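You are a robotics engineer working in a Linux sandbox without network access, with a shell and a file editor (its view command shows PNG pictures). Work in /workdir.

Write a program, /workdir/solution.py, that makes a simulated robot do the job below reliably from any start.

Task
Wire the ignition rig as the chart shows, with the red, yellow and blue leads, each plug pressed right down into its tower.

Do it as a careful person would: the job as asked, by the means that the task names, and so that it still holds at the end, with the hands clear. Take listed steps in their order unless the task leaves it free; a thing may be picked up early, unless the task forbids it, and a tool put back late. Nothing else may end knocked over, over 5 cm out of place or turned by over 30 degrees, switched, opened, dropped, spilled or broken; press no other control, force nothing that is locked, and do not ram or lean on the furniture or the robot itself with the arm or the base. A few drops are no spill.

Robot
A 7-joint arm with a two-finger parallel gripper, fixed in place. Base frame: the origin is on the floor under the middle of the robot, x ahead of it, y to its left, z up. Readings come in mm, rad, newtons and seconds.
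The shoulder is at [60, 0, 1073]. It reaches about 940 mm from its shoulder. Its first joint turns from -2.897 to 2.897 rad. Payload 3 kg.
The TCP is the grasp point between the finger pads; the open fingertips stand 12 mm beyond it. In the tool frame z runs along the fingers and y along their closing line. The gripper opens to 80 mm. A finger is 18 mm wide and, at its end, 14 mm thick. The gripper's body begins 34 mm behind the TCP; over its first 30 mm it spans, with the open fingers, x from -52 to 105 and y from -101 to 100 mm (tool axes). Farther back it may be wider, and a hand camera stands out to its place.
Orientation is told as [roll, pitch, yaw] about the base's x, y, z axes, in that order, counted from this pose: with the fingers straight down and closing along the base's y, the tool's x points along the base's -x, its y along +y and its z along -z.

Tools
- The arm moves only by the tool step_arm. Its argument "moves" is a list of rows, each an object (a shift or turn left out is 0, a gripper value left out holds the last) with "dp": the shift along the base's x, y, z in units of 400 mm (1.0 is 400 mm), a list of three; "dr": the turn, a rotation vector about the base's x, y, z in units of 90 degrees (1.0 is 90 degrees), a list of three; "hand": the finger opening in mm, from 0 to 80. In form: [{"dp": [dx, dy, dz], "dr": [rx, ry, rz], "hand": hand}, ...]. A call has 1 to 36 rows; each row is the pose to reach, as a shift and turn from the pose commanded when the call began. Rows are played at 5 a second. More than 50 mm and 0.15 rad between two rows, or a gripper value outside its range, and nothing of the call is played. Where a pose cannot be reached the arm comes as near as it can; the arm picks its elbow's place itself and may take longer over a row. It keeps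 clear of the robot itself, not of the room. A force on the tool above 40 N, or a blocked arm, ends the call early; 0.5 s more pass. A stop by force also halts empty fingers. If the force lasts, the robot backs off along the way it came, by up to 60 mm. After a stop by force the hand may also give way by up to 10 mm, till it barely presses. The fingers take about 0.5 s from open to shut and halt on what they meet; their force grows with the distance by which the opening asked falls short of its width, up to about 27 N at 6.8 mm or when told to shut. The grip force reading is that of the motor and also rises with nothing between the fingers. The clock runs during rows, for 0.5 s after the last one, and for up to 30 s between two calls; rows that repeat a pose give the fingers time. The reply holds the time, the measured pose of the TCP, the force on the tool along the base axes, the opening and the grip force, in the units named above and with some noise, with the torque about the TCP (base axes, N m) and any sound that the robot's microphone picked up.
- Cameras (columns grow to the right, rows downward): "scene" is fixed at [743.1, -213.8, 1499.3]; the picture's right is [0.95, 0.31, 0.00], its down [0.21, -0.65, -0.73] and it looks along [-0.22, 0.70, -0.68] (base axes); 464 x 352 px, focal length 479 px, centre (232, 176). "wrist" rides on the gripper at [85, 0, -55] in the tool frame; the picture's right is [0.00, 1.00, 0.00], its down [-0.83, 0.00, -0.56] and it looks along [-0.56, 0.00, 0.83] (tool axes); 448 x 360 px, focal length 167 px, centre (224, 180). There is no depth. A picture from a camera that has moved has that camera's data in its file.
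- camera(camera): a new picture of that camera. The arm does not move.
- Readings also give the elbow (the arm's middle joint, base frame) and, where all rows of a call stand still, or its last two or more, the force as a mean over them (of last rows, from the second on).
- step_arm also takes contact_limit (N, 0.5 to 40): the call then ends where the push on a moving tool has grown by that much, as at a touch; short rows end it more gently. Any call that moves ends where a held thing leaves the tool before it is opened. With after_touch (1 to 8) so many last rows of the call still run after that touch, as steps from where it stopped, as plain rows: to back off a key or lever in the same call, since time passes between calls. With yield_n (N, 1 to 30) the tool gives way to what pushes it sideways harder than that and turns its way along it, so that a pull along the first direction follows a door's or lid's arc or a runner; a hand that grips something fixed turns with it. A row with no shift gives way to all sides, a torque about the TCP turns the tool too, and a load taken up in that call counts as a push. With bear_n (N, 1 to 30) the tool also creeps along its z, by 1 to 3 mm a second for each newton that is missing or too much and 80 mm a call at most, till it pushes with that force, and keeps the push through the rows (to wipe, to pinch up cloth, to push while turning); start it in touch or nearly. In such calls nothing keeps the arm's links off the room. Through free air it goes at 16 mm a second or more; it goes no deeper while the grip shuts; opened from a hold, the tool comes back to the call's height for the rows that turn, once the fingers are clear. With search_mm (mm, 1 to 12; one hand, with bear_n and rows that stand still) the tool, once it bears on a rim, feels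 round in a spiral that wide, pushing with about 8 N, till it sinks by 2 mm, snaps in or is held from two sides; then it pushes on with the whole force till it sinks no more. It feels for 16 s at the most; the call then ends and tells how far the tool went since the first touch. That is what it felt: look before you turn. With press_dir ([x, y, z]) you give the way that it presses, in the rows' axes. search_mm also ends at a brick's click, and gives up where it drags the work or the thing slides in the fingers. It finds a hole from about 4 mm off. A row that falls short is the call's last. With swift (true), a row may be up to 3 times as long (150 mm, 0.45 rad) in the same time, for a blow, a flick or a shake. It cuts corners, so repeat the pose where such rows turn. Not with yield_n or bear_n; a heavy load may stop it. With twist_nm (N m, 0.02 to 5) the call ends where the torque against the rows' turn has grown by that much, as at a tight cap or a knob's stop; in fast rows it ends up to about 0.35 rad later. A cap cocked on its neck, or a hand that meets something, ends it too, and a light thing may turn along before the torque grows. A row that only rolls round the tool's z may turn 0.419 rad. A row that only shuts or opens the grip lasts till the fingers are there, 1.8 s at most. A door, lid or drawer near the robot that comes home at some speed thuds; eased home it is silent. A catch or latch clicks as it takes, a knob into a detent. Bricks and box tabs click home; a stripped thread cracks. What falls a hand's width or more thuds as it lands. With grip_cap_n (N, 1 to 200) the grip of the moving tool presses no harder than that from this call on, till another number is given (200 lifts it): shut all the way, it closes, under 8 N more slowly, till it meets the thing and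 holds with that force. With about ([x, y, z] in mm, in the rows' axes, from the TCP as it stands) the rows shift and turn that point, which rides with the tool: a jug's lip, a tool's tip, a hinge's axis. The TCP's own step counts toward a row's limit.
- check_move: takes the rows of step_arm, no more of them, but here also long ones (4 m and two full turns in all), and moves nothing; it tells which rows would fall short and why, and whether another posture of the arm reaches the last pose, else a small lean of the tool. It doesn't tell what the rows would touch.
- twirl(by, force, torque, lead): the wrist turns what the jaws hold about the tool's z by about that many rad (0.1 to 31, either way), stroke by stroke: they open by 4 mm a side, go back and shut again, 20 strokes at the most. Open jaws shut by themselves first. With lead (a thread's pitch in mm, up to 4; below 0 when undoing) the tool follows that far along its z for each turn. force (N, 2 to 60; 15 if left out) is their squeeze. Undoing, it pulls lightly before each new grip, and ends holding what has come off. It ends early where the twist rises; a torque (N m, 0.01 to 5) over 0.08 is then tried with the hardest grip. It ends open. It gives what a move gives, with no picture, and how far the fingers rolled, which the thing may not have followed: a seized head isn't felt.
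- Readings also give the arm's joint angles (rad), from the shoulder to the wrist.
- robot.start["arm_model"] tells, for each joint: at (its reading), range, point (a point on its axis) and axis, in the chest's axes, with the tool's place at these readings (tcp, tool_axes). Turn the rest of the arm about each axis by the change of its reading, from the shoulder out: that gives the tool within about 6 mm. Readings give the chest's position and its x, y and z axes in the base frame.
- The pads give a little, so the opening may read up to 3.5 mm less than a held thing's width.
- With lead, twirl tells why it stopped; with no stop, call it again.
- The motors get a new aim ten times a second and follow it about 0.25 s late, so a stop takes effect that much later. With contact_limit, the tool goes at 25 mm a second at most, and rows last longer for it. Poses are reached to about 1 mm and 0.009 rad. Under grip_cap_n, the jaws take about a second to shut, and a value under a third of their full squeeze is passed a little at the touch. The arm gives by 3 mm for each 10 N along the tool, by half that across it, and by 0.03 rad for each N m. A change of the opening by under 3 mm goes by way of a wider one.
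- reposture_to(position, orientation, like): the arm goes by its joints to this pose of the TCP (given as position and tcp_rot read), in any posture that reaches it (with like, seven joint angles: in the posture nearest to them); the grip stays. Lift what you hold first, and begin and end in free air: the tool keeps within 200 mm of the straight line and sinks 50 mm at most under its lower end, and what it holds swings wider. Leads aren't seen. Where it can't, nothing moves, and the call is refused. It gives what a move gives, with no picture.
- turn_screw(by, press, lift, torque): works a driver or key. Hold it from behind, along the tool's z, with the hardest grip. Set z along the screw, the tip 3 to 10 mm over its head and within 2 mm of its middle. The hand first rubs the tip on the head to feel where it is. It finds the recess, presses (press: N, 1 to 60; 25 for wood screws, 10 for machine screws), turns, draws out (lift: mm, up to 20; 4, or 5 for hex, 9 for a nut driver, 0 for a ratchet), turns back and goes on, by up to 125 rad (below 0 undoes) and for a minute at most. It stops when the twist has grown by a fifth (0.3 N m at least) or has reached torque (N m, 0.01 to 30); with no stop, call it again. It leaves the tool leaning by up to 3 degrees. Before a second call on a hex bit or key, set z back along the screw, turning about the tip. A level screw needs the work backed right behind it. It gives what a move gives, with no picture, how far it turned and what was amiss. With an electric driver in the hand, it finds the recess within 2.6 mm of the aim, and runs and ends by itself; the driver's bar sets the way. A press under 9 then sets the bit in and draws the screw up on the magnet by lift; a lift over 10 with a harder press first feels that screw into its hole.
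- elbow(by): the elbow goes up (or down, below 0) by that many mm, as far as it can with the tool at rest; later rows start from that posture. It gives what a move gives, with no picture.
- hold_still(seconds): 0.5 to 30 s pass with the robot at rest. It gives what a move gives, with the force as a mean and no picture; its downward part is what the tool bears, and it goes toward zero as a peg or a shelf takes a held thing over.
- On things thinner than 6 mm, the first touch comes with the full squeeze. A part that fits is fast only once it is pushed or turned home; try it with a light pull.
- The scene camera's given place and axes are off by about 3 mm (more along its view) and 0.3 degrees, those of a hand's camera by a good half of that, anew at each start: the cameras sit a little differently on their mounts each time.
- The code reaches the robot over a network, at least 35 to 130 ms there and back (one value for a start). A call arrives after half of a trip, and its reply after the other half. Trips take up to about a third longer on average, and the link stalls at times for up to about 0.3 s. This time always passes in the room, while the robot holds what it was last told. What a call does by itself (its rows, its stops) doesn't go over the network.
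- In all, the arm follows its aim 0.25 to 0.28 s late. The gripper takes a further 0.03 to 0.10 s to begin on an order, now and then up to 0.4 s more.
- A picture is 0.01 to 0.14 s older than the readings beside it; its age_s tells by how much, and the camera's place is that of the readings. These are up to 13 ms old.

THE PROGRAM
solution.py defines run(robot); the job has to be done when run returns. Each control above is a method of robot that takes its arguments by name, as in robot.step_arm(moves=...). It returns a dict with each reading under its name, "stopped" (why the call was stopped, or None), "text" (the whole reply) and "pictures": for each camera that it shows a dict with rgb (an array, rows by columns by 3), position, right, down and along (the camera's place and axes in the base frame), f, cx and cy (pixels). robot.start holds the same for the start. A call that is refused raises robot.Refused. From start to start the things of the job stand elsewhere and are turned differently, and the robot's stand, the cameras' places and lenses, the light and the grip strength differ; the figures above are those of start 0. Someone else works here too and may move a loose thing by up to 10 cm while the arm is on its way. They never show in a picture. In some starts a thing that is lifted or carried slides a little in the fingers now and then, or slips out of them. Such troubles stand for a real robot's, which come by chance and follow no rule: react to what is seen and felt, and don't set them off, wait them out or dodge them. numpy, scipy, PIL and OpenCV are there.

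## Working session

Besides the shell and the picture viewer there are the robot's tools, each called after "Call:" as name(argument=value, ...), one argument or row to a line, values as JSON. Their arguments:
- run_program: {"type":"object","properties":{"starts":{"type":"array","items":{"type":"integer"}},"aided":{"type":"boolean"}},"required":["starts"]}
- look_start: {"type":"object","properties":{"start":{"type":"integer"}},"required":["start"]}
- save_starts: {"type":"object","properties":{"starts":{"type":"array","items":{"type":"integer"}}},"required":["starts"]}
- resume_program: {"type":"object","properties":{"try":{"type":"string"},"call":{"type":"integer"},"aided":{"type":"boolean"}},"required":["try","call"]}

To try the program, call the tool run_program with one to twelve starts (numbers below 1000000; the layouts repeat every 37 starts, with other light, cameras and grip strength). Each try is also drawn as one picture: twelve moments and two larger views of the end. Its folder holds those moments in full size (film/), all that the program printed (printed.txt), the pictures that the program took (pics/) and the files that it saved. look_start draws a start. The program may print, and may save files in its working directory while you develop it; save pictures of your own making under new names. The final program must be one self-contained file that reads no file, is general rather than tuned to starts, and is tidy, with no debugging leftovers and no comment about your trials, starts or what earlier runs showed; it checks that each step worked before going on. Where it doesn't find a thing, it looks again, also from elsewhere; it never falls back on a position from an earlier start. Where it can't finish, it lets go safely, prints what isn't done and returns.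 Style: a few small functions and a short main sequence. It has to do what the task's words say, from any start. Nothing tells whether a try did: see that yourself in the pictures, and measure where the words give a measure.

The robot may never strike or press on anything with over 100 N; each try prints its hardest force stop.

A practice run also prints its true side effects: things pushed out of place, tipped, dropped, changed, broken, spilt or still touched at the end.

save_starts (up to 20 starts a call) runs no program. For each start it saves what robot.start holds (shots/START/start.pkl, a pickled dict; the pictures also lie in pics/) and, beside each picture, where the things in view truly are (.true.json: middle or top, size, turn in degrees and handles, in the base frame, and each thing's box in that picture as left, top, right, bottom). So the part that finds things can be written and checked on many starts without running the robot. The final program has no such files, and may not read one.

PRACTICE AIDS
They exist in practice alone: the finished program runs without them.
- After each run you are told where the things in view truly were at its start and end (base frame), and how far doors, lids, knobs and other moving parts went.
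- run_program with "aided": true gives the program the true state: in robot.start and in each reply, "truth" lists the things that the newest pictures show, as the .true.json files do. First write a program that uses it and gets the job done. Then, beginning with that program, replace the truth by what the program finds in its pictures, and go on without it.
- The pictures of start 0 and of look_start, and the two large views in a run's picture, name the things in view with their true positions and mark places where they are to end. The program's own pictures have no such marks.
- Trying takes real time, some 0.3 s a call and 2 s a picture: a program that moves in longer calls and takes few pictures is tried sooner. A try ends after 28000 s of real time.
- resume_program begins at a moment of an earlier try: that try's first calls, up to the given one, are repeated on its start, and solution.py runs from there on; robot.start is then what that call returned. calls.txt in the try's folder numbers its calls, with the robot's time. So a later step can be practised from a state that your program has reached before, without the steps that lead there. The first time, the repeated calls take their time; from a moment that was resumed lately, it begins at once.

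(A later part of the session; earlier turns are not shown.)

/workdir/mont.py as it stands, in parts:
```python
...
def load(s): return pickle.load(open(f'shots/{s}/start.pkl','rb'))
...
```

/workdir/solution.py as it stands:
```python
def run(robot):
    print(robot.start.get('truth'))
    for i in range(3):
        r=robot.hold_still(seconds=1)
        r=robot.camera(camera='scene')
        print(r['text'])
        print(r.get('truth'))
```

```bash
cd /workdir; ls -R runs/004_start0 | head -40; cat runs/004_start0/calls.txt; python3 -c "
import json,pickle
for s in range(37):
    d=json.load(open(f'shots/{s}/pics/000_scene.true.json'))['things']+json.load(open(f'shots/{s}/pics/000_wrist.true.json'))['things']
    st=pickle.load(open(f'shots/{s}/start.pkl','rb'))
    o={t['name']:{k:v for k,v in t.items() if k not in('name','box')} for t in d if 'plug' not in t['name'] and 'lead' not in t['name']}
    if s in(3,5): print(o)
    p=st['pictures']
    print(s,{k[9:]:(v['centre'],v.get('yaw')) for k,v in o.items()}, st['position'], p['scene']['position'],p['scene']['f'],p['wrist']['f'])
"
python3 - <<'E'
import pickle,cv2,numpy as np
ims=[]
for s in range(12,37):
    im=pickle.load(open(f'/workdir/shots/{s}/start.pkl','rb'))['pictures']['scene']['rgb'][:,:,::-1].copy()
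    im=cv2.resize(im,(400,304),interpolation=cv2.INTER_AREA)
    cv2.putText(im,str(s),(5,25),0,0.9,(0,255,255),2); ims.append(im)
cv2.imwrite('/workdir/v/a.png',np.vstack([np.hstack(ims[i*5:i*5+5]) for i in range(5)]))
E
```

```text
runs/004_start0:
calls.txt
film
film.png
pics
printed.txt
solution.py

runs/004_start0/film:
00_0s.png
01_0s.png
02_2s.png
03_2s.png
04_2s.png
05_3s.png
06_3s.png
07_5s.png
08_5s.png
09_5s.png
10_5s.png
11_5s.png

runs/004_start0/pics:
000_scene.json
000_scene.png
000_wrist.json
000_wrist.png
002_scene.json
002_scene.png
004_scene.json
004_scene.png
006_scene.json
006_scene.png
1 1.6 s hold_still
2 1.7 s camera
3 3.4 s hold_still
4 3.5 s camera
5 5.1 s hold_still
6 5.2 s camera
0 {} [492.9, 61.3, 1078.1] [ 743.1 -213.8 1499.3] 478.8 167.2
1 {} [401.7, 175.4, 1092.2] [ 418.5   72.1 1778.5] 483.6 167.2
2 {} [40.1, 394.7, 1034.0] [ 624.4 -288.2 1415. ] 463.8 167.2
{'ignition rig': {'centre': [585.0, 397.0, 804.0], 'size': [310.0, 110.0, 100.0], 'yaw': -45.0, 'tilt': 0, 'foot_top_z': [754.0, 854.0]}, 'ignition board': {'centre': [532.0, 344.0, 756.0], 'size': [720.0, 310.0, 32.0], 'yaw': -45.0, 'tilt': 0, 'foot_top_z': [740.0, 772.0]}}
3 {'rig': ([585.0, 397.0, 804.0], -45.0), 'board': ([532.0, 344.0, 756.0], -45.0)} [348.6, 337.6, 1126.5] [ 593.4 -291.2 1578.8] 460.3 167.2
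4 {} [45.7, 501.6, 1060.4] [ 737.1 -272.7 1375.5] 483.6 167.2
{'ignition rig': {'centre': [539.0, 310.0, 804.0], 'size': [310.0, 110.0, 100.0], 'yaw': -44.0, 'tilt': 0, 'foot_top_z': [754.0, 854.0]}, 'ignition board': {'centre': [487.0, 257.0, 756.0], 'size': [720.0, 310.0, 32.0], 'yaw': -44.0, 'tilt': 0, 'foot_top_z': [740.0, 772.0]}}
5 {'rig': ([539.0, 310.0, 804.0], -44.0), 'board': ([487.0, 257.0, 756.0], -44.0)} [252.4, 455.4, 1046.9] [ 700.8 -522.4 1173.9] 482.9 167.2
6 {'board': ([352.0, -471.0, 756.0], -135.0), 'rig': ([405.0, -524.0, 804.0], -135.0)} [124.9, -456.1, 1047.2] [-399.3 -613.4 1265.8] 454.0 167.2
7 {'board': ([572.0, 201.0, 756.0], -90.0), 'rig': ([647.0, 201.0, 804.0], -90.0)} [401.5, 272.5, 1111.4] [ 196.2 -346.6 1519.3] 460.6 167.2
8 {'board': ([474.0, 421.0, 756.0], -44.0), 'rig': ([526.0, 475.0, 804.0], -44.0)} [398.4, 260.8, 1063.6] [-175.9  547.5 1469.4] 464.0 167.2
9 {'board': ([549.0, 433.0, 756.0], -40.0), 'rig': ([597.0, 490.0, 804.0], -40.0)} [492.3, 261.5, 1056.0] [-4.0000e-01  7.4820e+02  1.5376e+03] 455.7 167.2
10 {'board': ([551.0, 396.0, 756.0], -45.0), 'rig': ([604.0, 449.0, 804.0], -45.0)} [330.3, 355.4, 1107.5] [ 413.1  254.2 1798.2] 468.0 167.2
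11 {'rig': ([398.0, 437.0, 804.0], -41.0), 'board': ([349.0, 381.0, 756.0], -41.0)} [379.6, 234.9, 1057.9] [-467.3  242.6 1430.4] 483.6 167.2
12 {'board': ([558.0, 328.0, 756.0], -43.0)} [225.9, 364.0, 1034.1] [ 758.7 -215.4 1565.5] 448.5 167.2
13 {'rig': ([478.0, 498.0, 804.0], -45.0), 'board': ([425.0, 445.0, 756.0], -45.0)} [307.8, 467.7, 1099.8] [ 489.9 -234.7 1415.4] 462.9 167.2
14 {} [510.3, -7.3, 1124.6] [ 310.2  135.9 1792.3] 483.6 167.2
15 {'rig': ([465.0, 438.0, 804.0], -42.0), 'board': ([415.0, 382.0, 756.0], -42.0)} [334.4, 351.4, 1076.3] [ 732.9 -452.8 1115.2] 483.6 167.2
16 {'rig': ([536.0, 378.0, 804.0], -41.0), 'board': ([487.0, 321.0, 756.0], -41.0)} [432.0, 220.6, 1070.3] [ 550.  -376.9 1352. ] 452.7 167.2
17 {'rig': ([450.0, 461.0, 804.0], -47.0), 'board': ([395.0, 410.0, 756.0], -47.0)} [386.5, 293.0, 1022.0] [ 648.8 -324.7 1288. ] 483.6 167.2
18 {'rig': ([505.0, 408.0, 804.0], -45.0), 'board': ([452.0, 355.0, 756.0], -45.0)} [331.7, 394.5, 1055.3] [ 498.8 -385.8 1438.4] 472.0 167.2
19 {'rig': ([501.0, 425.0, 804.0], -42.0), 'board': ([451.0, 369.0, 756.0], -42.0)} [312.8, 407.1, 1092.4] [ 266.9  153.9 1803.3] 476.0 167.2
20 {'rig': ([438.0, 439.0, 804.0], -46.0), 'board': ([384.0, 387.0, 756.0], -46.0)} [343.8, 342.5, 1082.5] [ 658.1 -522.5 1088.1] 479.2 167.2
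21 {} [435.3, -5.5, 1043.6] [ 676.9 -363.7 1482.1] 477.2 167.2
22 {'board': ([469.0, 475.0, 756.0], -45.0)} [379.1, 223.9, 1104.4] [ 885.  -307.4 1095.8] 474.6 167.2
23 {} [30.1, 393.2, 1076.3] [ 803.2 -186.6 1222.5] 438.2 167.2
24 {'rig': ([524.0, 323.0, 804.0], -49.0), 'board': ([467.0, 274.0, 756.0], -49.0)} [403.3, 107.6, 1082.9] [ 600.9 -588.  1170.1] 456.2 167.2
25 {'board': ([431.0, 457.0, 756.0], -47.0), 'rig': ([485.0, 509.0, 804.0], -47.0)} [172.1, 465.8, 1059.9] [ 109.6  371.2 1749.1] 483.6 167.2
26 {} [-5.8, 417.4, 1060.0] [-252.4  621.  1492.1] 483.6 167.2
27 {'board': ([386.0, 416.0, 756.0], -45.0), 'rig': ([439.0, 469.0, 804.0], -45.0)} [192.0, 322.5, 1087.0] [ 603.7 -401.4 1131.1] 452.3 167.2
28 {'board': ([545.0, 229.0, 756.0], -45.0)} [437.4, -19.7, 1100.1] [ 618.4 -585.5 1215.7] 452.8 167.2
29 {'rig': ([426.0, 520.0, 804.0], -47.0), 'board': ([371.0, 470.0, 756.0], -47.0)} [359.1, 326.2, 1022.4] [ 718.6 -387.2 1169.8] 483.6 167.2
30 {'rig': ([537.0, 383.0, 804.0], -41.0), 'board': ([487.0, 327.0, 756.0], -41.0)} [360.8, 427.9, 1087.0] [ 647.8 -426.1 1385.2] 458.3 167.2
31 {} [39.6, 406.7, 1029.6] [ 896.1 -251.3 1196.7] 441.2 167.2
32 {} [151.7, 505.9, 1075.1] [ 332.4 -482.4 1179.1] 449.0 167.2
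33 {'board': ([501.0, 439.0, 756.0], -45.0), 'rig': ([554.0, 492.0, 804.0], -45.0)} [220.3, 419.5, 1046.3] [ 676.9 -165.7 1605.7] 483.6 167.2
34 {'rig': ([601.0, -56.0, 804.0], -91.0), 'board': ([526.0, -55.0, 756.0], -91.0)} [447.9, 6.0, 1088.1] [ 299.2 -774.3 1345.9] 474.8 167.2
35 {'board': ([280.0, 526.0, 756.0], -2.0)} [415.2, 250.8, 1065.4] [1017.4  106.8 1092.3] 450.5 167.2
36 {} [438.5, 321.0, 1044.3] [ 343.4  358.8 1675.7] 483.6 167.2
```

View /workdir/v/a.png

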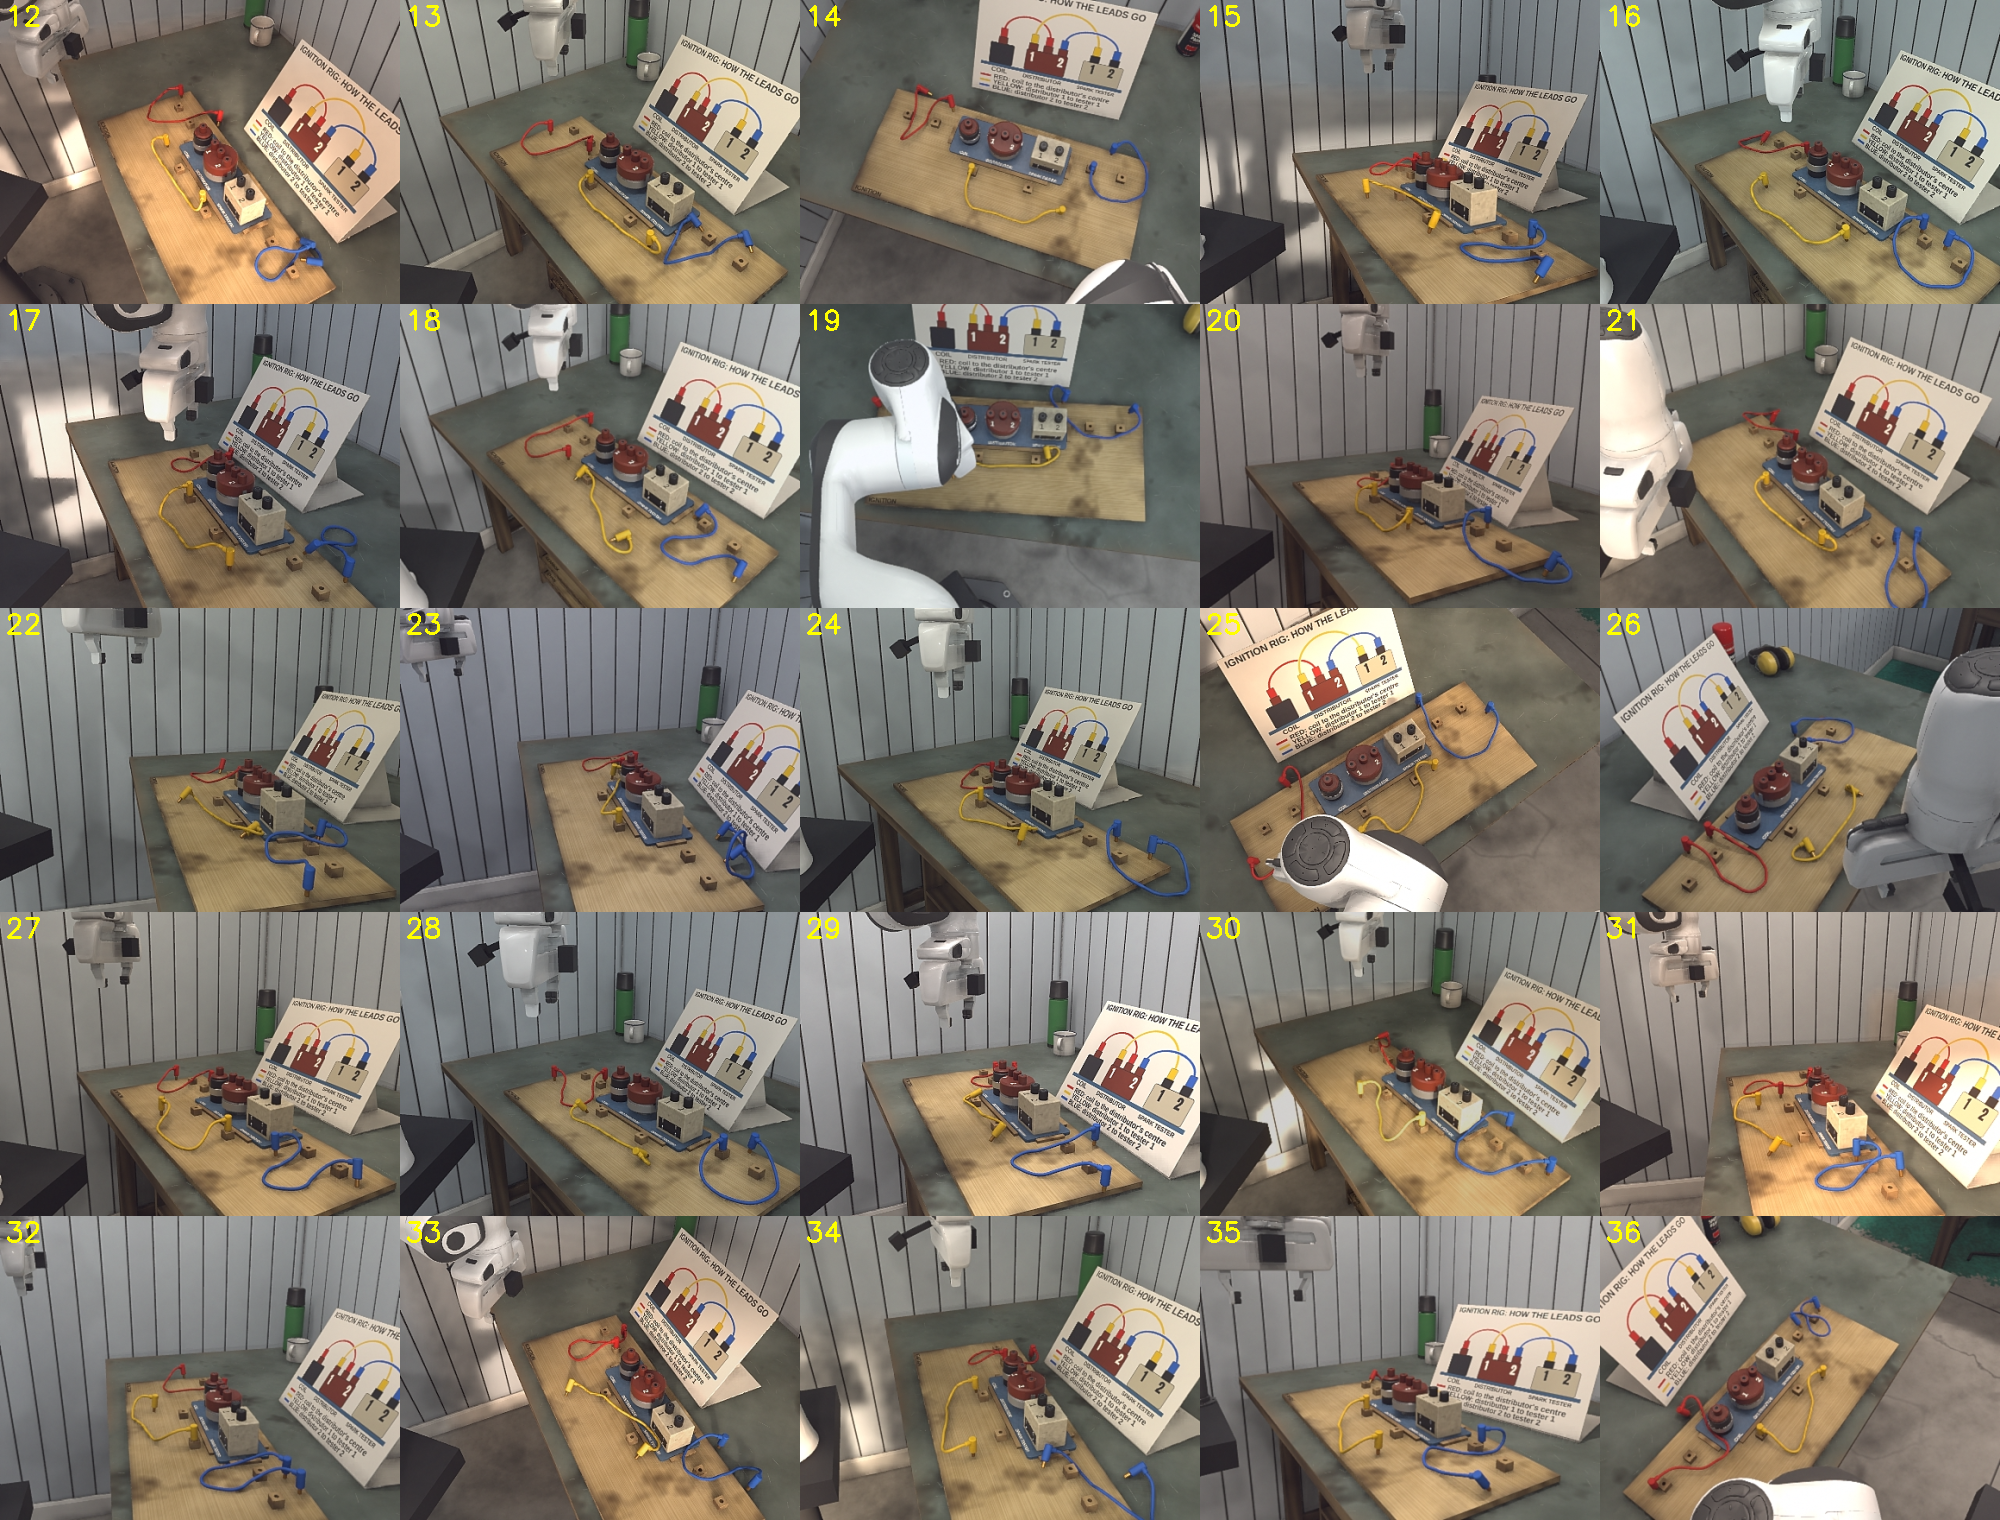

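```bash
cd /workdir; cat > base.py <<'E'
import numpy as np, time, pickle
from scipy.spatial.transform import Rotation as Rot
R0=np.diag([-1.,1,-1])
def rz(a): return Rot.from_euler('z',a,degrees=True).as_matrix()
def ry(a): return Rot.from_euler('y',a,degrees=True).as_matrix()
def rx(a): return Rot.from_euler('x',a,degrees=True).as_matrix()
class Arm:
    def __init__(s,robot):
        s.robot=robot; s.last=robot.start
        s.p=np.array(s.last['position']); s.R=Rot.from_euler('xyz',s.last['tcp_rot']).as_matrix()@R0; s.log=[]
    def meas(s):
        return np.array(s.last['position']),Rot.from_euler('xyz',s.last['tcp_rot']).as_matrix()@R0
    def go(s,p,R=None,hand=None,step=45,**kw):
        R=s.R if R is None else R
        p=np.array(p,float)
        dp=p-s.p; dr=Rot.from_matrix(R@s.R.T).as_rotvec()
        n=int(max(1,np.ceil(np.linalg.norm(dp)/step),np.ceil(np.linalg.norm(dr)/.14)))
        rows=[{'dp':(dp*(i+1)/n/400).tolist(),'dr':(dr*(i+1)/n/(np.pi/2)).tolist()} for i in range(n)]
        if hand is not None:
            for r in rows: r['hand']=hand
        t=time.time()
        r=s.robot.step_arm(moves=rows,**kw); s.last=r
        s.p,s.R=p,R
        if r['stopped']: s.p,s.R=s.meas()
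        print('go',np.round(p,1),'->',r['position'],r['wrist_force'],r['gripper_width'],r['stopped'],'pics',list(r.get('pictures',{})),'t',r['clock'],'rt %.1f'%(time.time()-t))
        return r
    def pic(s,c='wrist'):
        t=time.time()
        r=s.robot.camera(camera=c)
        s.log.append(dict(pic=r['pictures'][c],truth=r.get('truth'),pose=s.meas(),cam=c))
        print('pic',list(r),'rt %.1f'%(time.time()-t))
        return r
CAM=np.array([85.,0,-55]); ALONG=np.array([-.5618,0,.8272])
def look(target,dist,yaw,pitch=0):
    R=rz(yaw)@ry(pitch)@R0
    return np.array(target)-R@(ALONG*dist+CAM),R
E
cat base.py > solution.py; cat >> solution.py <<'E'
def run(robot):
    import os
    print(os.getcwd(), os.listdir('.'), os.cpu_count())
    a=Arm(robot)
    C=np.array([585,397,850.]); u=rz(-45)[:,0]
    r=a.go(*look(C,330,45)); print(r['text']); a.pic()
    r=a.go(*look(C,230,45,25)); a.pic()
    for k in (-100,-15,90):
        for yaw,pitch in ((45,0),(45,30),(100,10),(-10,10)):
            a.go(*look(C+u*k,150,yaw,pitch)); a.pic()
    a.go(a.p+[0,0,60])
    for P in ([395,429,778],[573,239,776]):
        for yaw in (0,45,90):
            a.go(*look(P,200,yaw,0)); a.pic()
    pickle.dump(a.log,open('log.pkl','wb'))
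E
```

```text
(no output)
```

Call:
run_program(
  starts=[3],
  aided=true,
)

```text
start 3: the program ran to its end; ended at 48 s after 41 calls; force stops 0; side effects: none; picture: runs/005_start3/film.png
truly, at the start (base frame, mm): red lead middle [360.0, 597.0, 768.0]; red plug middle [418.0, 663.0, 778.0], turned 76.0 degrees; red plug middle [413.0, 486.0, 778.0], turned -148.0 degrees; yellow lead middle [459.0, 328.0, 769.0]; yellow plug middle [395.0, 429.0, 778.0], turned -125.0 degrees; yellow plug middle [573.0, 239.0, 776.0], turned 90.0 degrees; blue lead middle [784.0, 167.0, 776.0]; blue plug middle [794.0, 322.0, 766.0], turned -74.0 degrees; blue plug middle [825.0, 135.0, 761.0], turned -101.0 degrees; ignition rig middle [585.0, 397.0, 804.0], turned -45.0 degrees; ignition board middle [532.0, 344.0, 756.0], turned -45.0 degrees
truly, at the end (base frame, mm): red lead middle [360.0, 597.0, 768.0]; red plug middle [418.0, 663.0, 778.0], turned 76.0 degrees; red plug middle [413.0, 486.0, 778.0], turned -148.0 degrees; yellow lead middle [459.0, 328.0, 769.0]; yellow plug middle [573.0, 239.0, 776.0], turned 90.0 degrees; blue lead middle [784.0, 167.0, 776.0]; blue plug middle [794.0, 322.0, 766.0], turned -74.0 degrees; blue plug middle [825.0, 135.0, 761.0], turned -101.0 degrees; ignition board middle [532.0, 344.0, 756.0], turned -45.0 degrees; ignition rig middle [585.0, 397.0, 804.0], turned -45.0 degrees; wiring chart middle [815.0, 537.0, 873.0], turned -51.0 degrees
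h', 'pictures'] rt 0.4
go [526.8 465.5 917.9] -> [526.8, 464.9, 917.4] [0.1, -0.9, 0.4] 80.1 None pics [] t 13.2 rt 1.5
pic ['stopped', 'text', 'taken', 'truth', 'pictures'] rt 0.7
go [574.9 408.1 919.1] -> [574.7, 408.1, 918.8] [-0.2, 0.1, 0.4] 80.1 None pics [] t 15.3 rt 0.7
pic ['stopped', 'text', 'taken', 'truth', 'pictures'] rt 0.5
go [599.3 432.5 909.5] -> [598.5, 432.8, 909.2] [-0.7, -0.1, 0.2] 80.1 None pics [] t 17.4 rt 0.9
pic ['stopped', 'text', 'taken', 'truth', 'pictures'] rt 0.4
go [572.2 420.1 917.9] -> [571.7, 420.4, 918.4] [0.4, -0.4, -0.5] 80.1 None pics [] t 20.0 rt 1.2
pic ['stopped', 'text', 'taken', 'truth', 'pictures'] rt 0.6
go [586.9 405.4 917.9] -> [586.8, 405.6, 918.0] [-0.2, -1.1, -0.1] 80.1 None pics [] t 23.6 rt 1.6
pic ['stopped', 'text', 'taken', 'truth', 'pictures'] rt 0.5
go [649.2 333.9 919.1] -> [648.3, 335.1, 920.7] [0.1, -0.4, -0.2] 80.1 None pics [] t 25.8 rt 1.0
pic ['stopped', 'text', 'taken', 'truth', 'pictures'] rt 0.5
go [673.5 358.2 909.5] -> [670.2, 356.5, 911.2] [0.1, 0.1, 0.4] 80.1 None pics [] t 27.6 rt 1.0
pic ['stopped', 'text', 'taken', 'truth', 'pictures'] rt 0.4
go [646.4 345.9 917.9] -> [641.9, 342.2, 919.1] [-0.6, -1.0, -0.1] 80.1 None pics [] t 30.1 rt 0.9
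pic ['stopped', 'text', 'taken', 'truth', 'pictures'] rt 0.4
go [661.2 331.2 917.9] -> [656.8, 327.8, 919.4] [-0.6, -0.8, 0.3] 80.1 None pics [] t 33.7 rt 1.3
pic ['stopped', 'text', 'taken', 'truth', 'pictures'] rt 0.7
go [661.2 331.2 977.9] -> [658.3, 328.1, 979.1] [1.1, -0.5, -0.3] 80.1 None pics [] t 34.9 rt 0.4
go [367.6 429.  888.4] -> [362.9, 426.6, 890.6] [-0.3, 0.5, -0.6] 80.1 None pics [] t 37.1 rt 0.9
pic ['stopped', 'text', 'taken', 'truth', 'pictures'] rt 0.7
go [375.7 409.7 888.4] -> [371.9, 407.0, 890.0] [-1.1, 0.3, 0.4] 80.1 None pics [] t 39.1 rt 0.8
pic ['stopped', 'text', 'taken', 'truth', 'pictures'] rt 0.5
go [395.  401.6 888.4] -> [390.6, 399.6, 889.7] [0.4, -1.3, -0.5] 80.1 None pics [] t 41.1 rt 0.8
pic ['stopped', 'text', 'taken', 'truth', 'pictures'] rt 0.5
go [545.6 239.  886.4] -> [541.1, 236.4, 888.5] [1.2, 0.2, 0.6] 80.1 None pics [] t 44.2 rt 1.6
pic ['stopped', 'text', 'taken', 'truth', 'pictures'] rt 0.7
go [553.7 219.7 886.4] -> [549.1, 216.1, 888.6] [0.1, -0.2, 0.8] 80.1 None pics [] t 46.2 rt 0.9
pic ['stopped', 'text', 'taken', 'truth', 'pictures'] rt 0.5
go [573.  211.6 886.4] -> [569.8, 208.7, 888.1] [-0.5, 0.4, -0.2] 80.1 None pics [] t 48.2 rt 0.9
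pic ['stopped', 'text', 'taken', 'truth', 'pictures'] rt 0.5
```

```bash
cd /workdir; ls runs; ls runs/005*/ runs/005*/pics; cut -c1-220 runs/005*/printed.txt | head -60
```

```text
002_start1
004_start0
005_start3
runs/005_start3/:
calls.txt
film
film.png
log.pkl
pics
printed.txt
solution.py

runs/005_start3/pics:
000_scene.json
000_scene.png
000_wrist.json
000_wrist.png
002_wrist.json
002_wrist.png
004_wrist.json
004_wrist.png
007_wrist.json
007_wrist.png
009_wrist.json
009_wrist.png
011_wrist.json
011_wrist.png
014_wrist.json
014_wrist.png
016_wrist.json
016_wrist.png
018_wrist.json
018_wrist.png
021_wrist.json
021_wrist.png
023_wrist.json
023_wrist.png
026_wrist.json
026_wrist.png
028_wrist.json
028_wrist.png
030_wrist.json
030_wrist.png
033_wrist.json
033_wrist.png
036_wrist.json
036_wrist.png
039_wrist.json
039_wrist.png
041_wrist.json
041_wrist.png
044_wrist.json
044_wrist.png
046_wrist.json
046_wrist.png
048_wrist.json
048_wrist.png
/workdir/runs/005_start3 ['.link', 'solution.py', 'printed.txt', 'pics'] 2
go [ 514.  326. 1068.] -> [514.0, 326.7, 1069.5] [0.5, -0.2, 0.2] 80.1 None pics [] t 1.8 rt 0.9
clock: 1.8
position: [514.0, 326.7, 1069.5]
tcp_rot: [0.0, 0.005, 0.787]
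wrist_force: [0.5, -0.2, 0.2]
moment: [-0.02, -0.01, -0.01]
gripper_width: 80.1
grasp_force: 0.0
joint angles: [0.784, 0.04, -0.162, 2.023, 0.007, 1.084, -0.168]
elbow: [133.1, 57.6, 1382.4]
joints allow a turn about the tool's z of: [2.094, -3.491]
chest position: [0.1, -0.3, 1073.0]
chest axes: [[1.0, 0.0, 0.0], [0.0, 1.0, 0.0001], [0.0, -0.0001, 1.0]]
pic ['stopped', 'text', 'taken', 'truth', 'pictures'] rt 0.7
go [597.1 409.1 991.3] -> [597.7, 410.6, 990.3] [-0.1, 0.4, -0.8] 80.1 None pics [] t 3.6 rt 1.1
pic ['stopped', 'text', 'taken', 'truth', 'pictures'] rt 0.7
go [514.8 468.2 919.1] -> [515.6, 469.1, 920.9] [0.2, -0.1, -0.2] 80.1 None pics [] t 5.3 rt 0.8
pic ['stopped', 'text', 'taken', 'truth', 'pictures'] rt 0.7
go [539.2 492.6 909.5] -> [539.6, 492.9, 908.8] [-0.5, -0.3, -0.1] 80.1 None pics [] t 7.2 rt 0.8
pic ['stopped', 'text', 'taken', 'truth', 'pictures'] rt 0.4
go [512.1 480.2 917.9] -> [511.8, 479.9, 917.3] [0.5, -0.1, -1.4] 80.1 None pics [] t 9.6 rt 0.8
pic ['stopped', 'text', 'taken', 'truth', 'pictures'] rt 0.4
go [526.8 465.5 917.9] -> [526.8, 464.9, 917.4] [0.1, -0.9, 0.4] 80.1 None pics [] t 13.2 rt 1.5
pic ['stopped', 'text', 'taken', 'truth', 'pictures'] rt 0.7
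go [574.9 408.1 919.1] -> [574.7, 408.1, 918.8] [-0.2, 0.1, 0.4] 80.1 None pics [] t 15.3 rt 0.7
pic ['stopped', 'text', 'taken', 'truth', 'pictures'] rt 0.5
go [599.3 432.5 909.5] -> [598.5, 432.8, 909.2] [-0.7, -0.1, 0.2] 80.1 None pics [] t 17.4 rt 0.9
pic ['stopped', 'text', 'taken', 'truth', 'pictures'] rt 0.4
go [572.2 420.1 917.9] -> [571.7, 420.4, 918.4] [0.4, -0.4, -0.5] 80.1 None pics [] t 20.0 rt 1.2
pic ['stopped', 'text', 'taken', 'truth', 'pictures'] rt 0.6
go [586.9 405.4 917.9] -> [586.8, 405.6, 918.0] [-0.2, -1.1, -0.1] 80.1 None pics [] t 23.6 rt 1.6
pic ['stopped', 'text', 'taken', 'truth', 'pictures'] rt 0.5
go [649.2 333.9 919.1] -> [648.3, 335.1, 920.7] [0.1, -0.4, -0.2] 80.1 None pics [] t 25.8 rt 1.0
pic ['stopped', 'text', 'taken', 'truth', 'pictures'] rt 0.5
go [673.5 358.2 909.5] -> [670.2, 356.5, 911.2] [0.1, 0.1, 0.4] 80.1 None pics [] t 27.6 rt 1.0
pic ['stopped', 'text', 'taken', 'truth', 'pictures'] rt 0.4
go [646.4 345.9 917.9] -> [641.9, 342.2, 919.1] [-0.6, -1.0, -0.1] 80.1 None pics [] t 30.1 rt 0.9
pic ['stopped', 'text', 'taken', 'truth', 'pictures'] rt 0.4
go [661.2 331.2 917.9] -> [656.8, 327.8, 919.4] [-0.6, -0.8, 0.3] 80.1 None pics [] t 33.7 rt 1.3
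pic ['stopped', 'text', 'taken', 'truth', 'pictures'] rt 0.7
go [661.2 331.2 977.9] -> [658.3, 328.1, 979.1] [1.1, -0.5, -0.3] 80.1 None pics [] t 34.9 rt 0.4
go [367.6 429.  888.4] -> [362.9, 426.6, 890.6] [-0.3, 0.5, -0.6] 80.1 None pics [] t 37.1 rt 0.9
pic ['stopped', 'text', 'taken', 'truth', 'pictures'] rt 0.7
go [375.7 409.7 888.4] -> [371.9, 407.0, 890.0] [-1.1, 0.3, 0.4] 80.1 None pics [] t 39.1 rt 0.8
pic ['stopped', 'text', 'taken', 'truth', 'pictures'] rt 0.5
go [395.  401.6 888.4] -> [390.6, 399.6, 889.7] [0.4, -1.3, -0.5] 80.1 None pics [] t 41.1 rt 0.8
pic ['stopped', 'text', 'taken', 'truth', 'pictures'] rt 0.5
go [545.6 239.  886.4] -> [541.1, 236.4, 888.5] [1.2, 0.2, 0.6] 80.1 None pics [] t 44.2 rt 1.6
pic ['stopped', 'text', 'taken', 'truth', 'pictures'] rt 0.7
go [553.7 219.7 886.4] -> [549.1, 216.1, 888.6] [0.1, -0.2, 0.8] 80.1 None pics [] t 46.2 rt 0.9
pic ['stopped', 'text', 'taken', 'truth', 'pictures'] rt 0.5
go [573.  211.6 886.4] -> [569.8, 208.7, 888.1] [-0.5, 0.4, -0.2] 80.1 None pics [] t 48.2 rt 0.9
pic ['stopped', 'text', 'taken', 'truth', 'pictures'] rt 0.5
```

```bash
cd /workdir; cat > show.py <<'E'
import sys,cv2,numpy as np
def grid(ims,cols,out,scale=1,labels=None):
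    ims=[cv2.resize(i,None,fx=scale,fy=scale,interpolation=cv2.INTER_CUBIC) if scale!=1 else i.copy() for i in ims]
    h=max(i.shape[0] for i in ims); w=max(i.shape[1] for i in ims)
    rows=-(-len(ims)//cols); G=np.zeros((rows*h,cols*w,3),np.uint8)
    for k,i in enumerate(ims):
        if i.ndim==2: i=np.dstack([i]*3)
        i=np.ascontiguousarray(i)
        if labels: cv2.putText(i,str(labels[k]),(3,16),0,0.55,(255,255,0),2)
        G[k//cols*h:k//cols*h+i.shape[0],k%cols*w:k%cols*w+i.shape[1]]=i
    cv2.imwrite(out,G[:,:,::-1])
if __name__=='__main__':
    cols,scale=int(sys.argv[1]),float(sys.argv[2])
    grid([cv2.imread(f)[:,:,::-1] for f in sys.argv[3:]],cols,'/workdir/v/a.png',scale,[f.split('/')[-1][:9] for f in sys.argv[3:]])
E
cd runs/005_start3/pics; python3 /workdir/show.py 3 1.45 002_w*png 004_w*png 007_w*png 018_w*png 028_w*png 046_w*png
```

```text
(no output)
```

View /workdir/v/a.png

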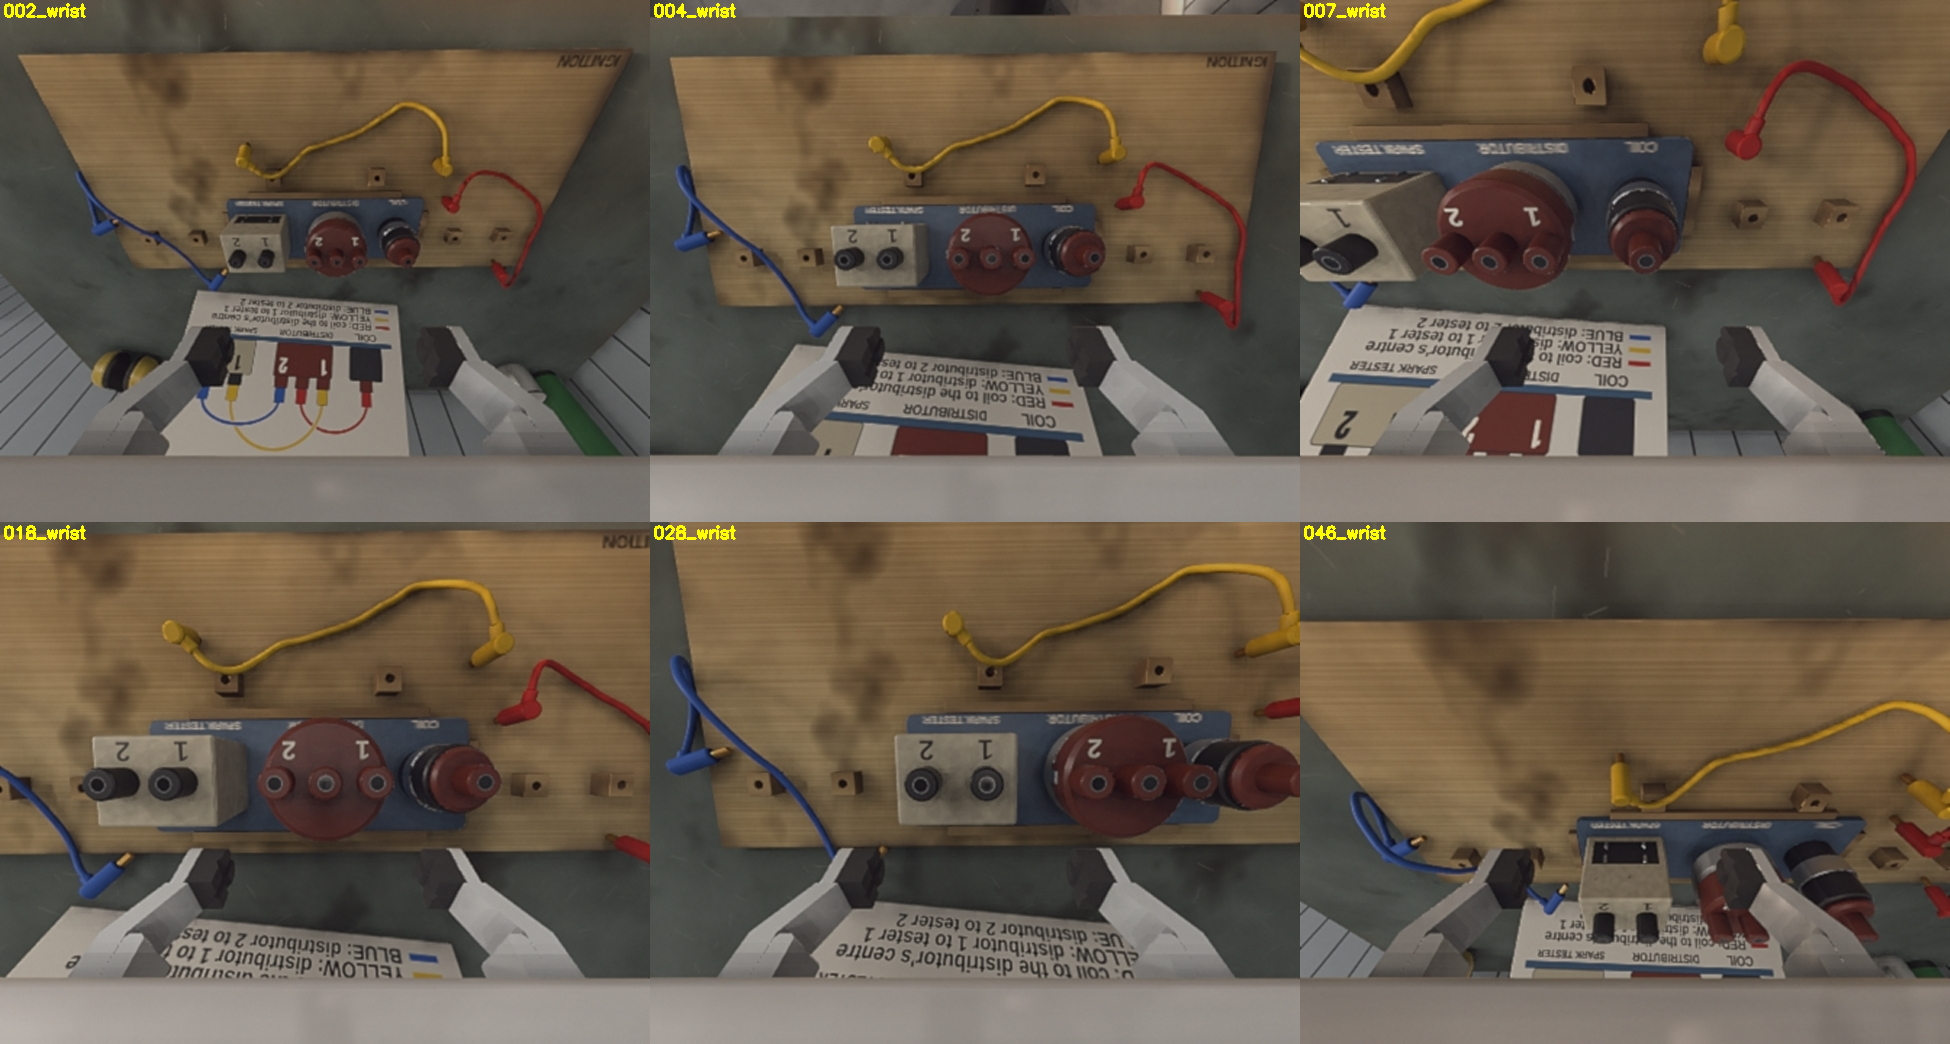

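```bash
cd /workdir; cat > geo.py <<'E'
import numpy as np,cv2,pickle
from base import *
from show import grid
def proj(p,X):
    d=X-p['position']; z=d@p['along']
    return np.stack([p['cx']+p['f']*(d@p['right'])/z,p['cy']+p['f']*(d@p['down'])/z],-1)
def plane(p,O,U,V,ur,vr,s):
    uu,vv=np.meshgrid(np.arange(ur[0],ur[1],1/s),np.arange(vr[1],vr[0],-1/s))
    q=(proj(p,O+uu[...,None]*U+vv[...,None]*V)-0.5).astype(np.float32)
    im=cv2.remap(p['rgb'],q[...,0],q[...,1],cv2.INTER_CUBIC)
    return im
def ticks(im,ur,vr,s,st=10):
    im=np.clip(im*1.4,0,255).astype(np.uint8)
    for u in range(int(np.ceil(ur[0]/st))*st,int(ur[1]),st):
        for v in range(int(np.ceil(vr[0]/st))*st,int(vr[1]),st):
            cv2.circle(im,(int(round((u-ur[0])*s)),int(round((vr[1]-v)*s))),1,(0,255,255) if u%50 or v%50 else (255,0,255),-1)
        if u%(2*st)==0: cv2.putText(im,str(u),(int((u-ur[0])*s)-12,im.shape[0]-3),0,0.4,(255,255,255),1)
    for v in range(int(np.ceil(vr[0]/st))*st,int(vr[1]),st):
        if v%(2*st)==0: cv2.putText(im,str(v),(2,int((vr[1]-v)*s)+4),0,0.4,(255,255,255),1)
    return im
E
python3 - <<'E'
from geo import *
L=pickle.load(open('runs/005_start3/log.pkl','rb'))
for t in L[1]['truth']: 
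    if 'plug' not in t['name'] and 'lead' not in t['name']: print(t)
O=np.array([585,397,854.]);U=rz(-45)[:,0];V=rz(-45)[:,1];Z=np.array([0,0,1.])
ur=(-170,170)
ims=[ticks(plane(L[7]['pic'],O,U,V,ur,(-30,30),5.5),ur,(-30,30),5.5),
ticks(plane(L[1]['pic'],O-[0,0,94],U,V,ur,(-75,65),5.5),ur,(-75,65),5.5)]
cv2.imwrite('v/a.png',np.vstack(ims)[:,:,::-1])
ims=[ticks(plane(L[18]['pic'],O-[0,0,100],U,Z,ur,(-10,110),5.5),ur,(-10,110),5.5)]
cv2.imwrite('v/b.png',np.vstack(ims)[:,:,::-1])
E
```

```text
{'name': 'ignition rig', 'centre': [585.0, 397.0, 804.0], 'size': [310.0, 110.0, 100.0], 'yaw': -45.0, 'tilt': 0, 'foot_top_z': [754.0, 854.0]}
{'name': 'ignition board', 'centre': [532.0, 344.0, 756.0], 'size': [720.0, 310.0, 32.0], 'yaw': -45.0, 'tilt': 0, 'foot_top_z': [740.0, 772.0]}
{'name': 'wiring chart', 'centre': [815.0, 537.0, 873.0], 'size': [420.0, 193.0, 265.0], 'yaw': -51.0, 'tilt': 0, 'foot_top_z': [740.0, 1005.0]}
```

View /workdir/v/a.png

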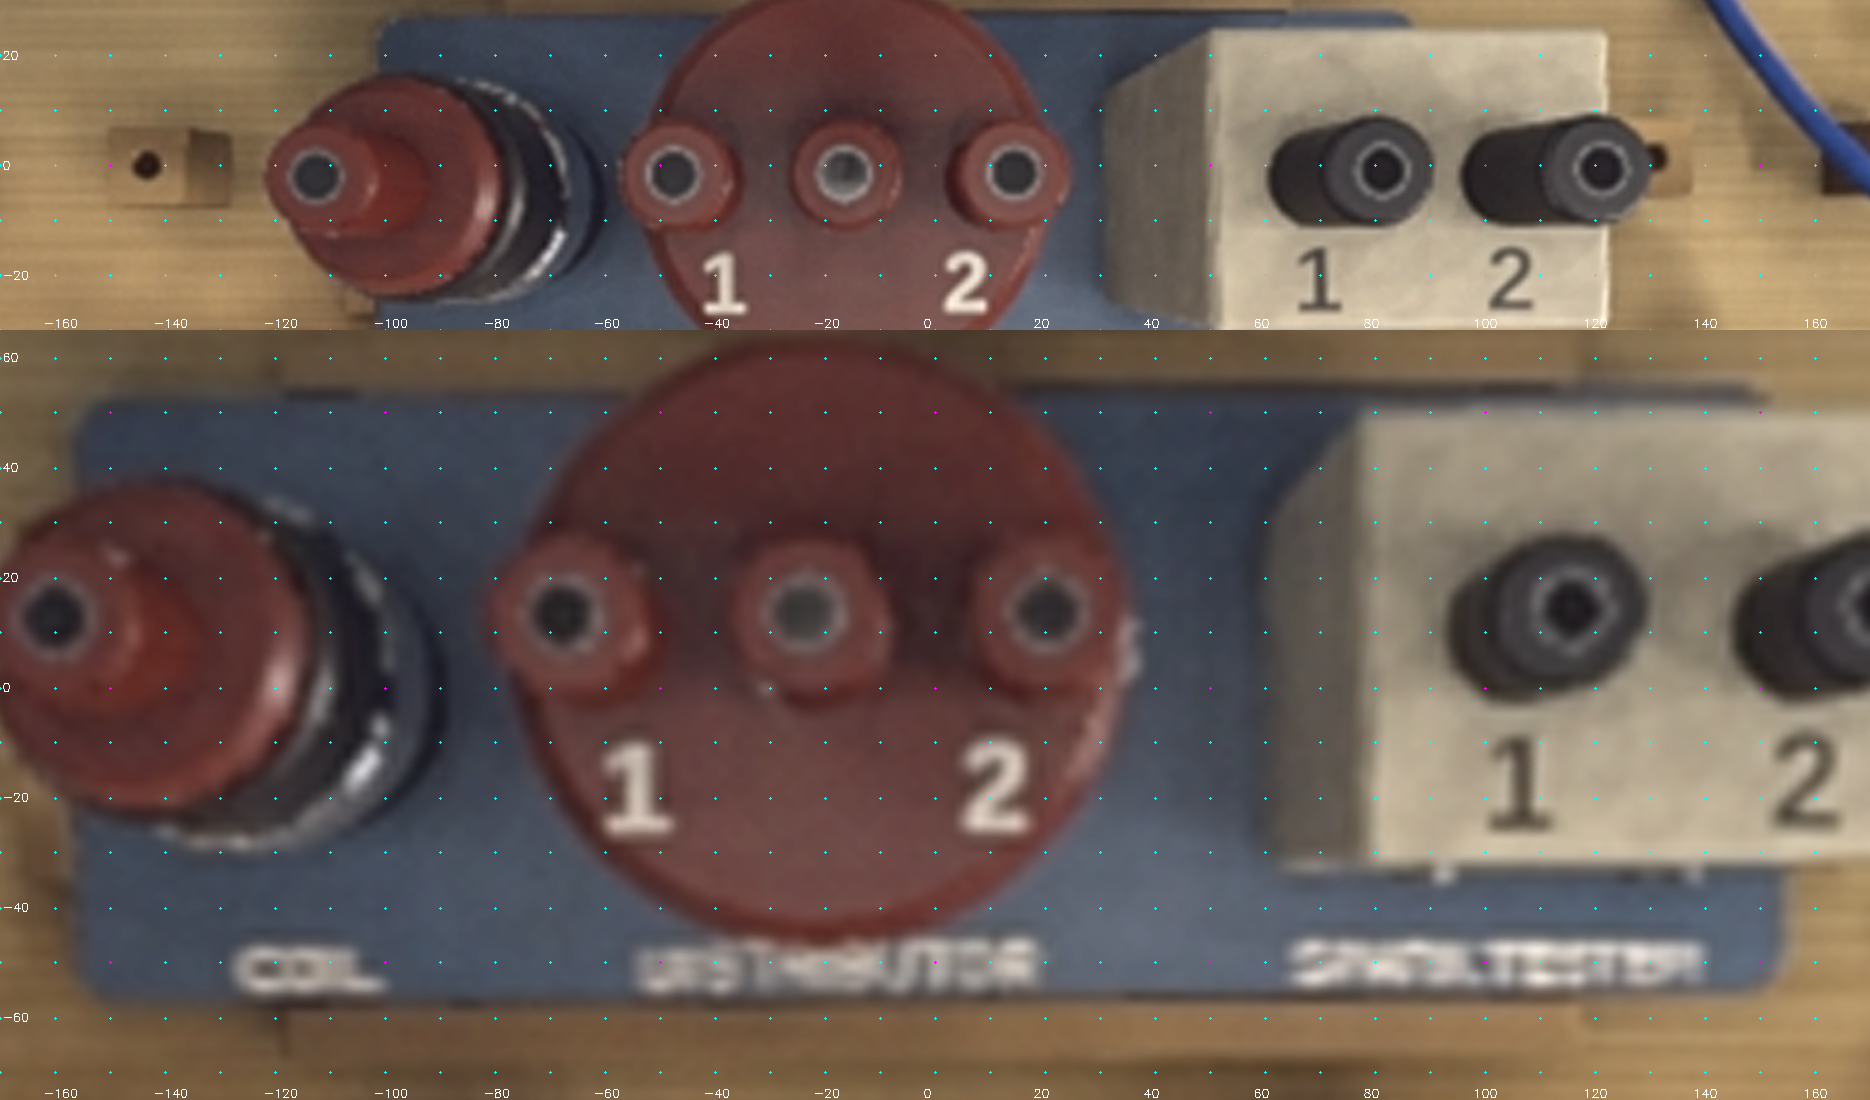

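```bash
cd /workdir; cat >> geo.py <<'E'
def facing(p,C,half=40,s=6,up=np.array([0,0,1.])):
    w=C-p['position']; w/=np.linalg.norm(w)
    U=np.cross(w,up); U/=np.linalg.norm(U); V=np.cross(U,w)
    return plane(p,C,U,V,(-half,half),(-half,half),s)
E
python3 - <<'E'
from geo import *
L=pickle.load(open('runs/005_start3/log.pkl','rb'))
c=[]
for i,l in enumerate(L):
    p=l['pic']
    for t in l['truth']:
        if 'plug' in t['name']:
            C=np.array(t['centre']); d=C-p['position']; q=proj(p,C)
            if 20<q[0]<428 and 20<q[1]<230:
                z=d@p['along']; c.append((abs(d[2])/np.linalg.norm(d)*z,i,t['name'],C,t['tilt'],t['yaw']))
c.sort(key=lambda x:x[0])
grid([ticks(facing(L[i]['pic'],C),(-40,40),(-40,40),6) for _,i,n,C,t,y in c[:8]],4,'v/a.png',labels=[(i,t,y) for _,i,n,C,t,y in c[:8]])
E
```

```text
(no output)
```

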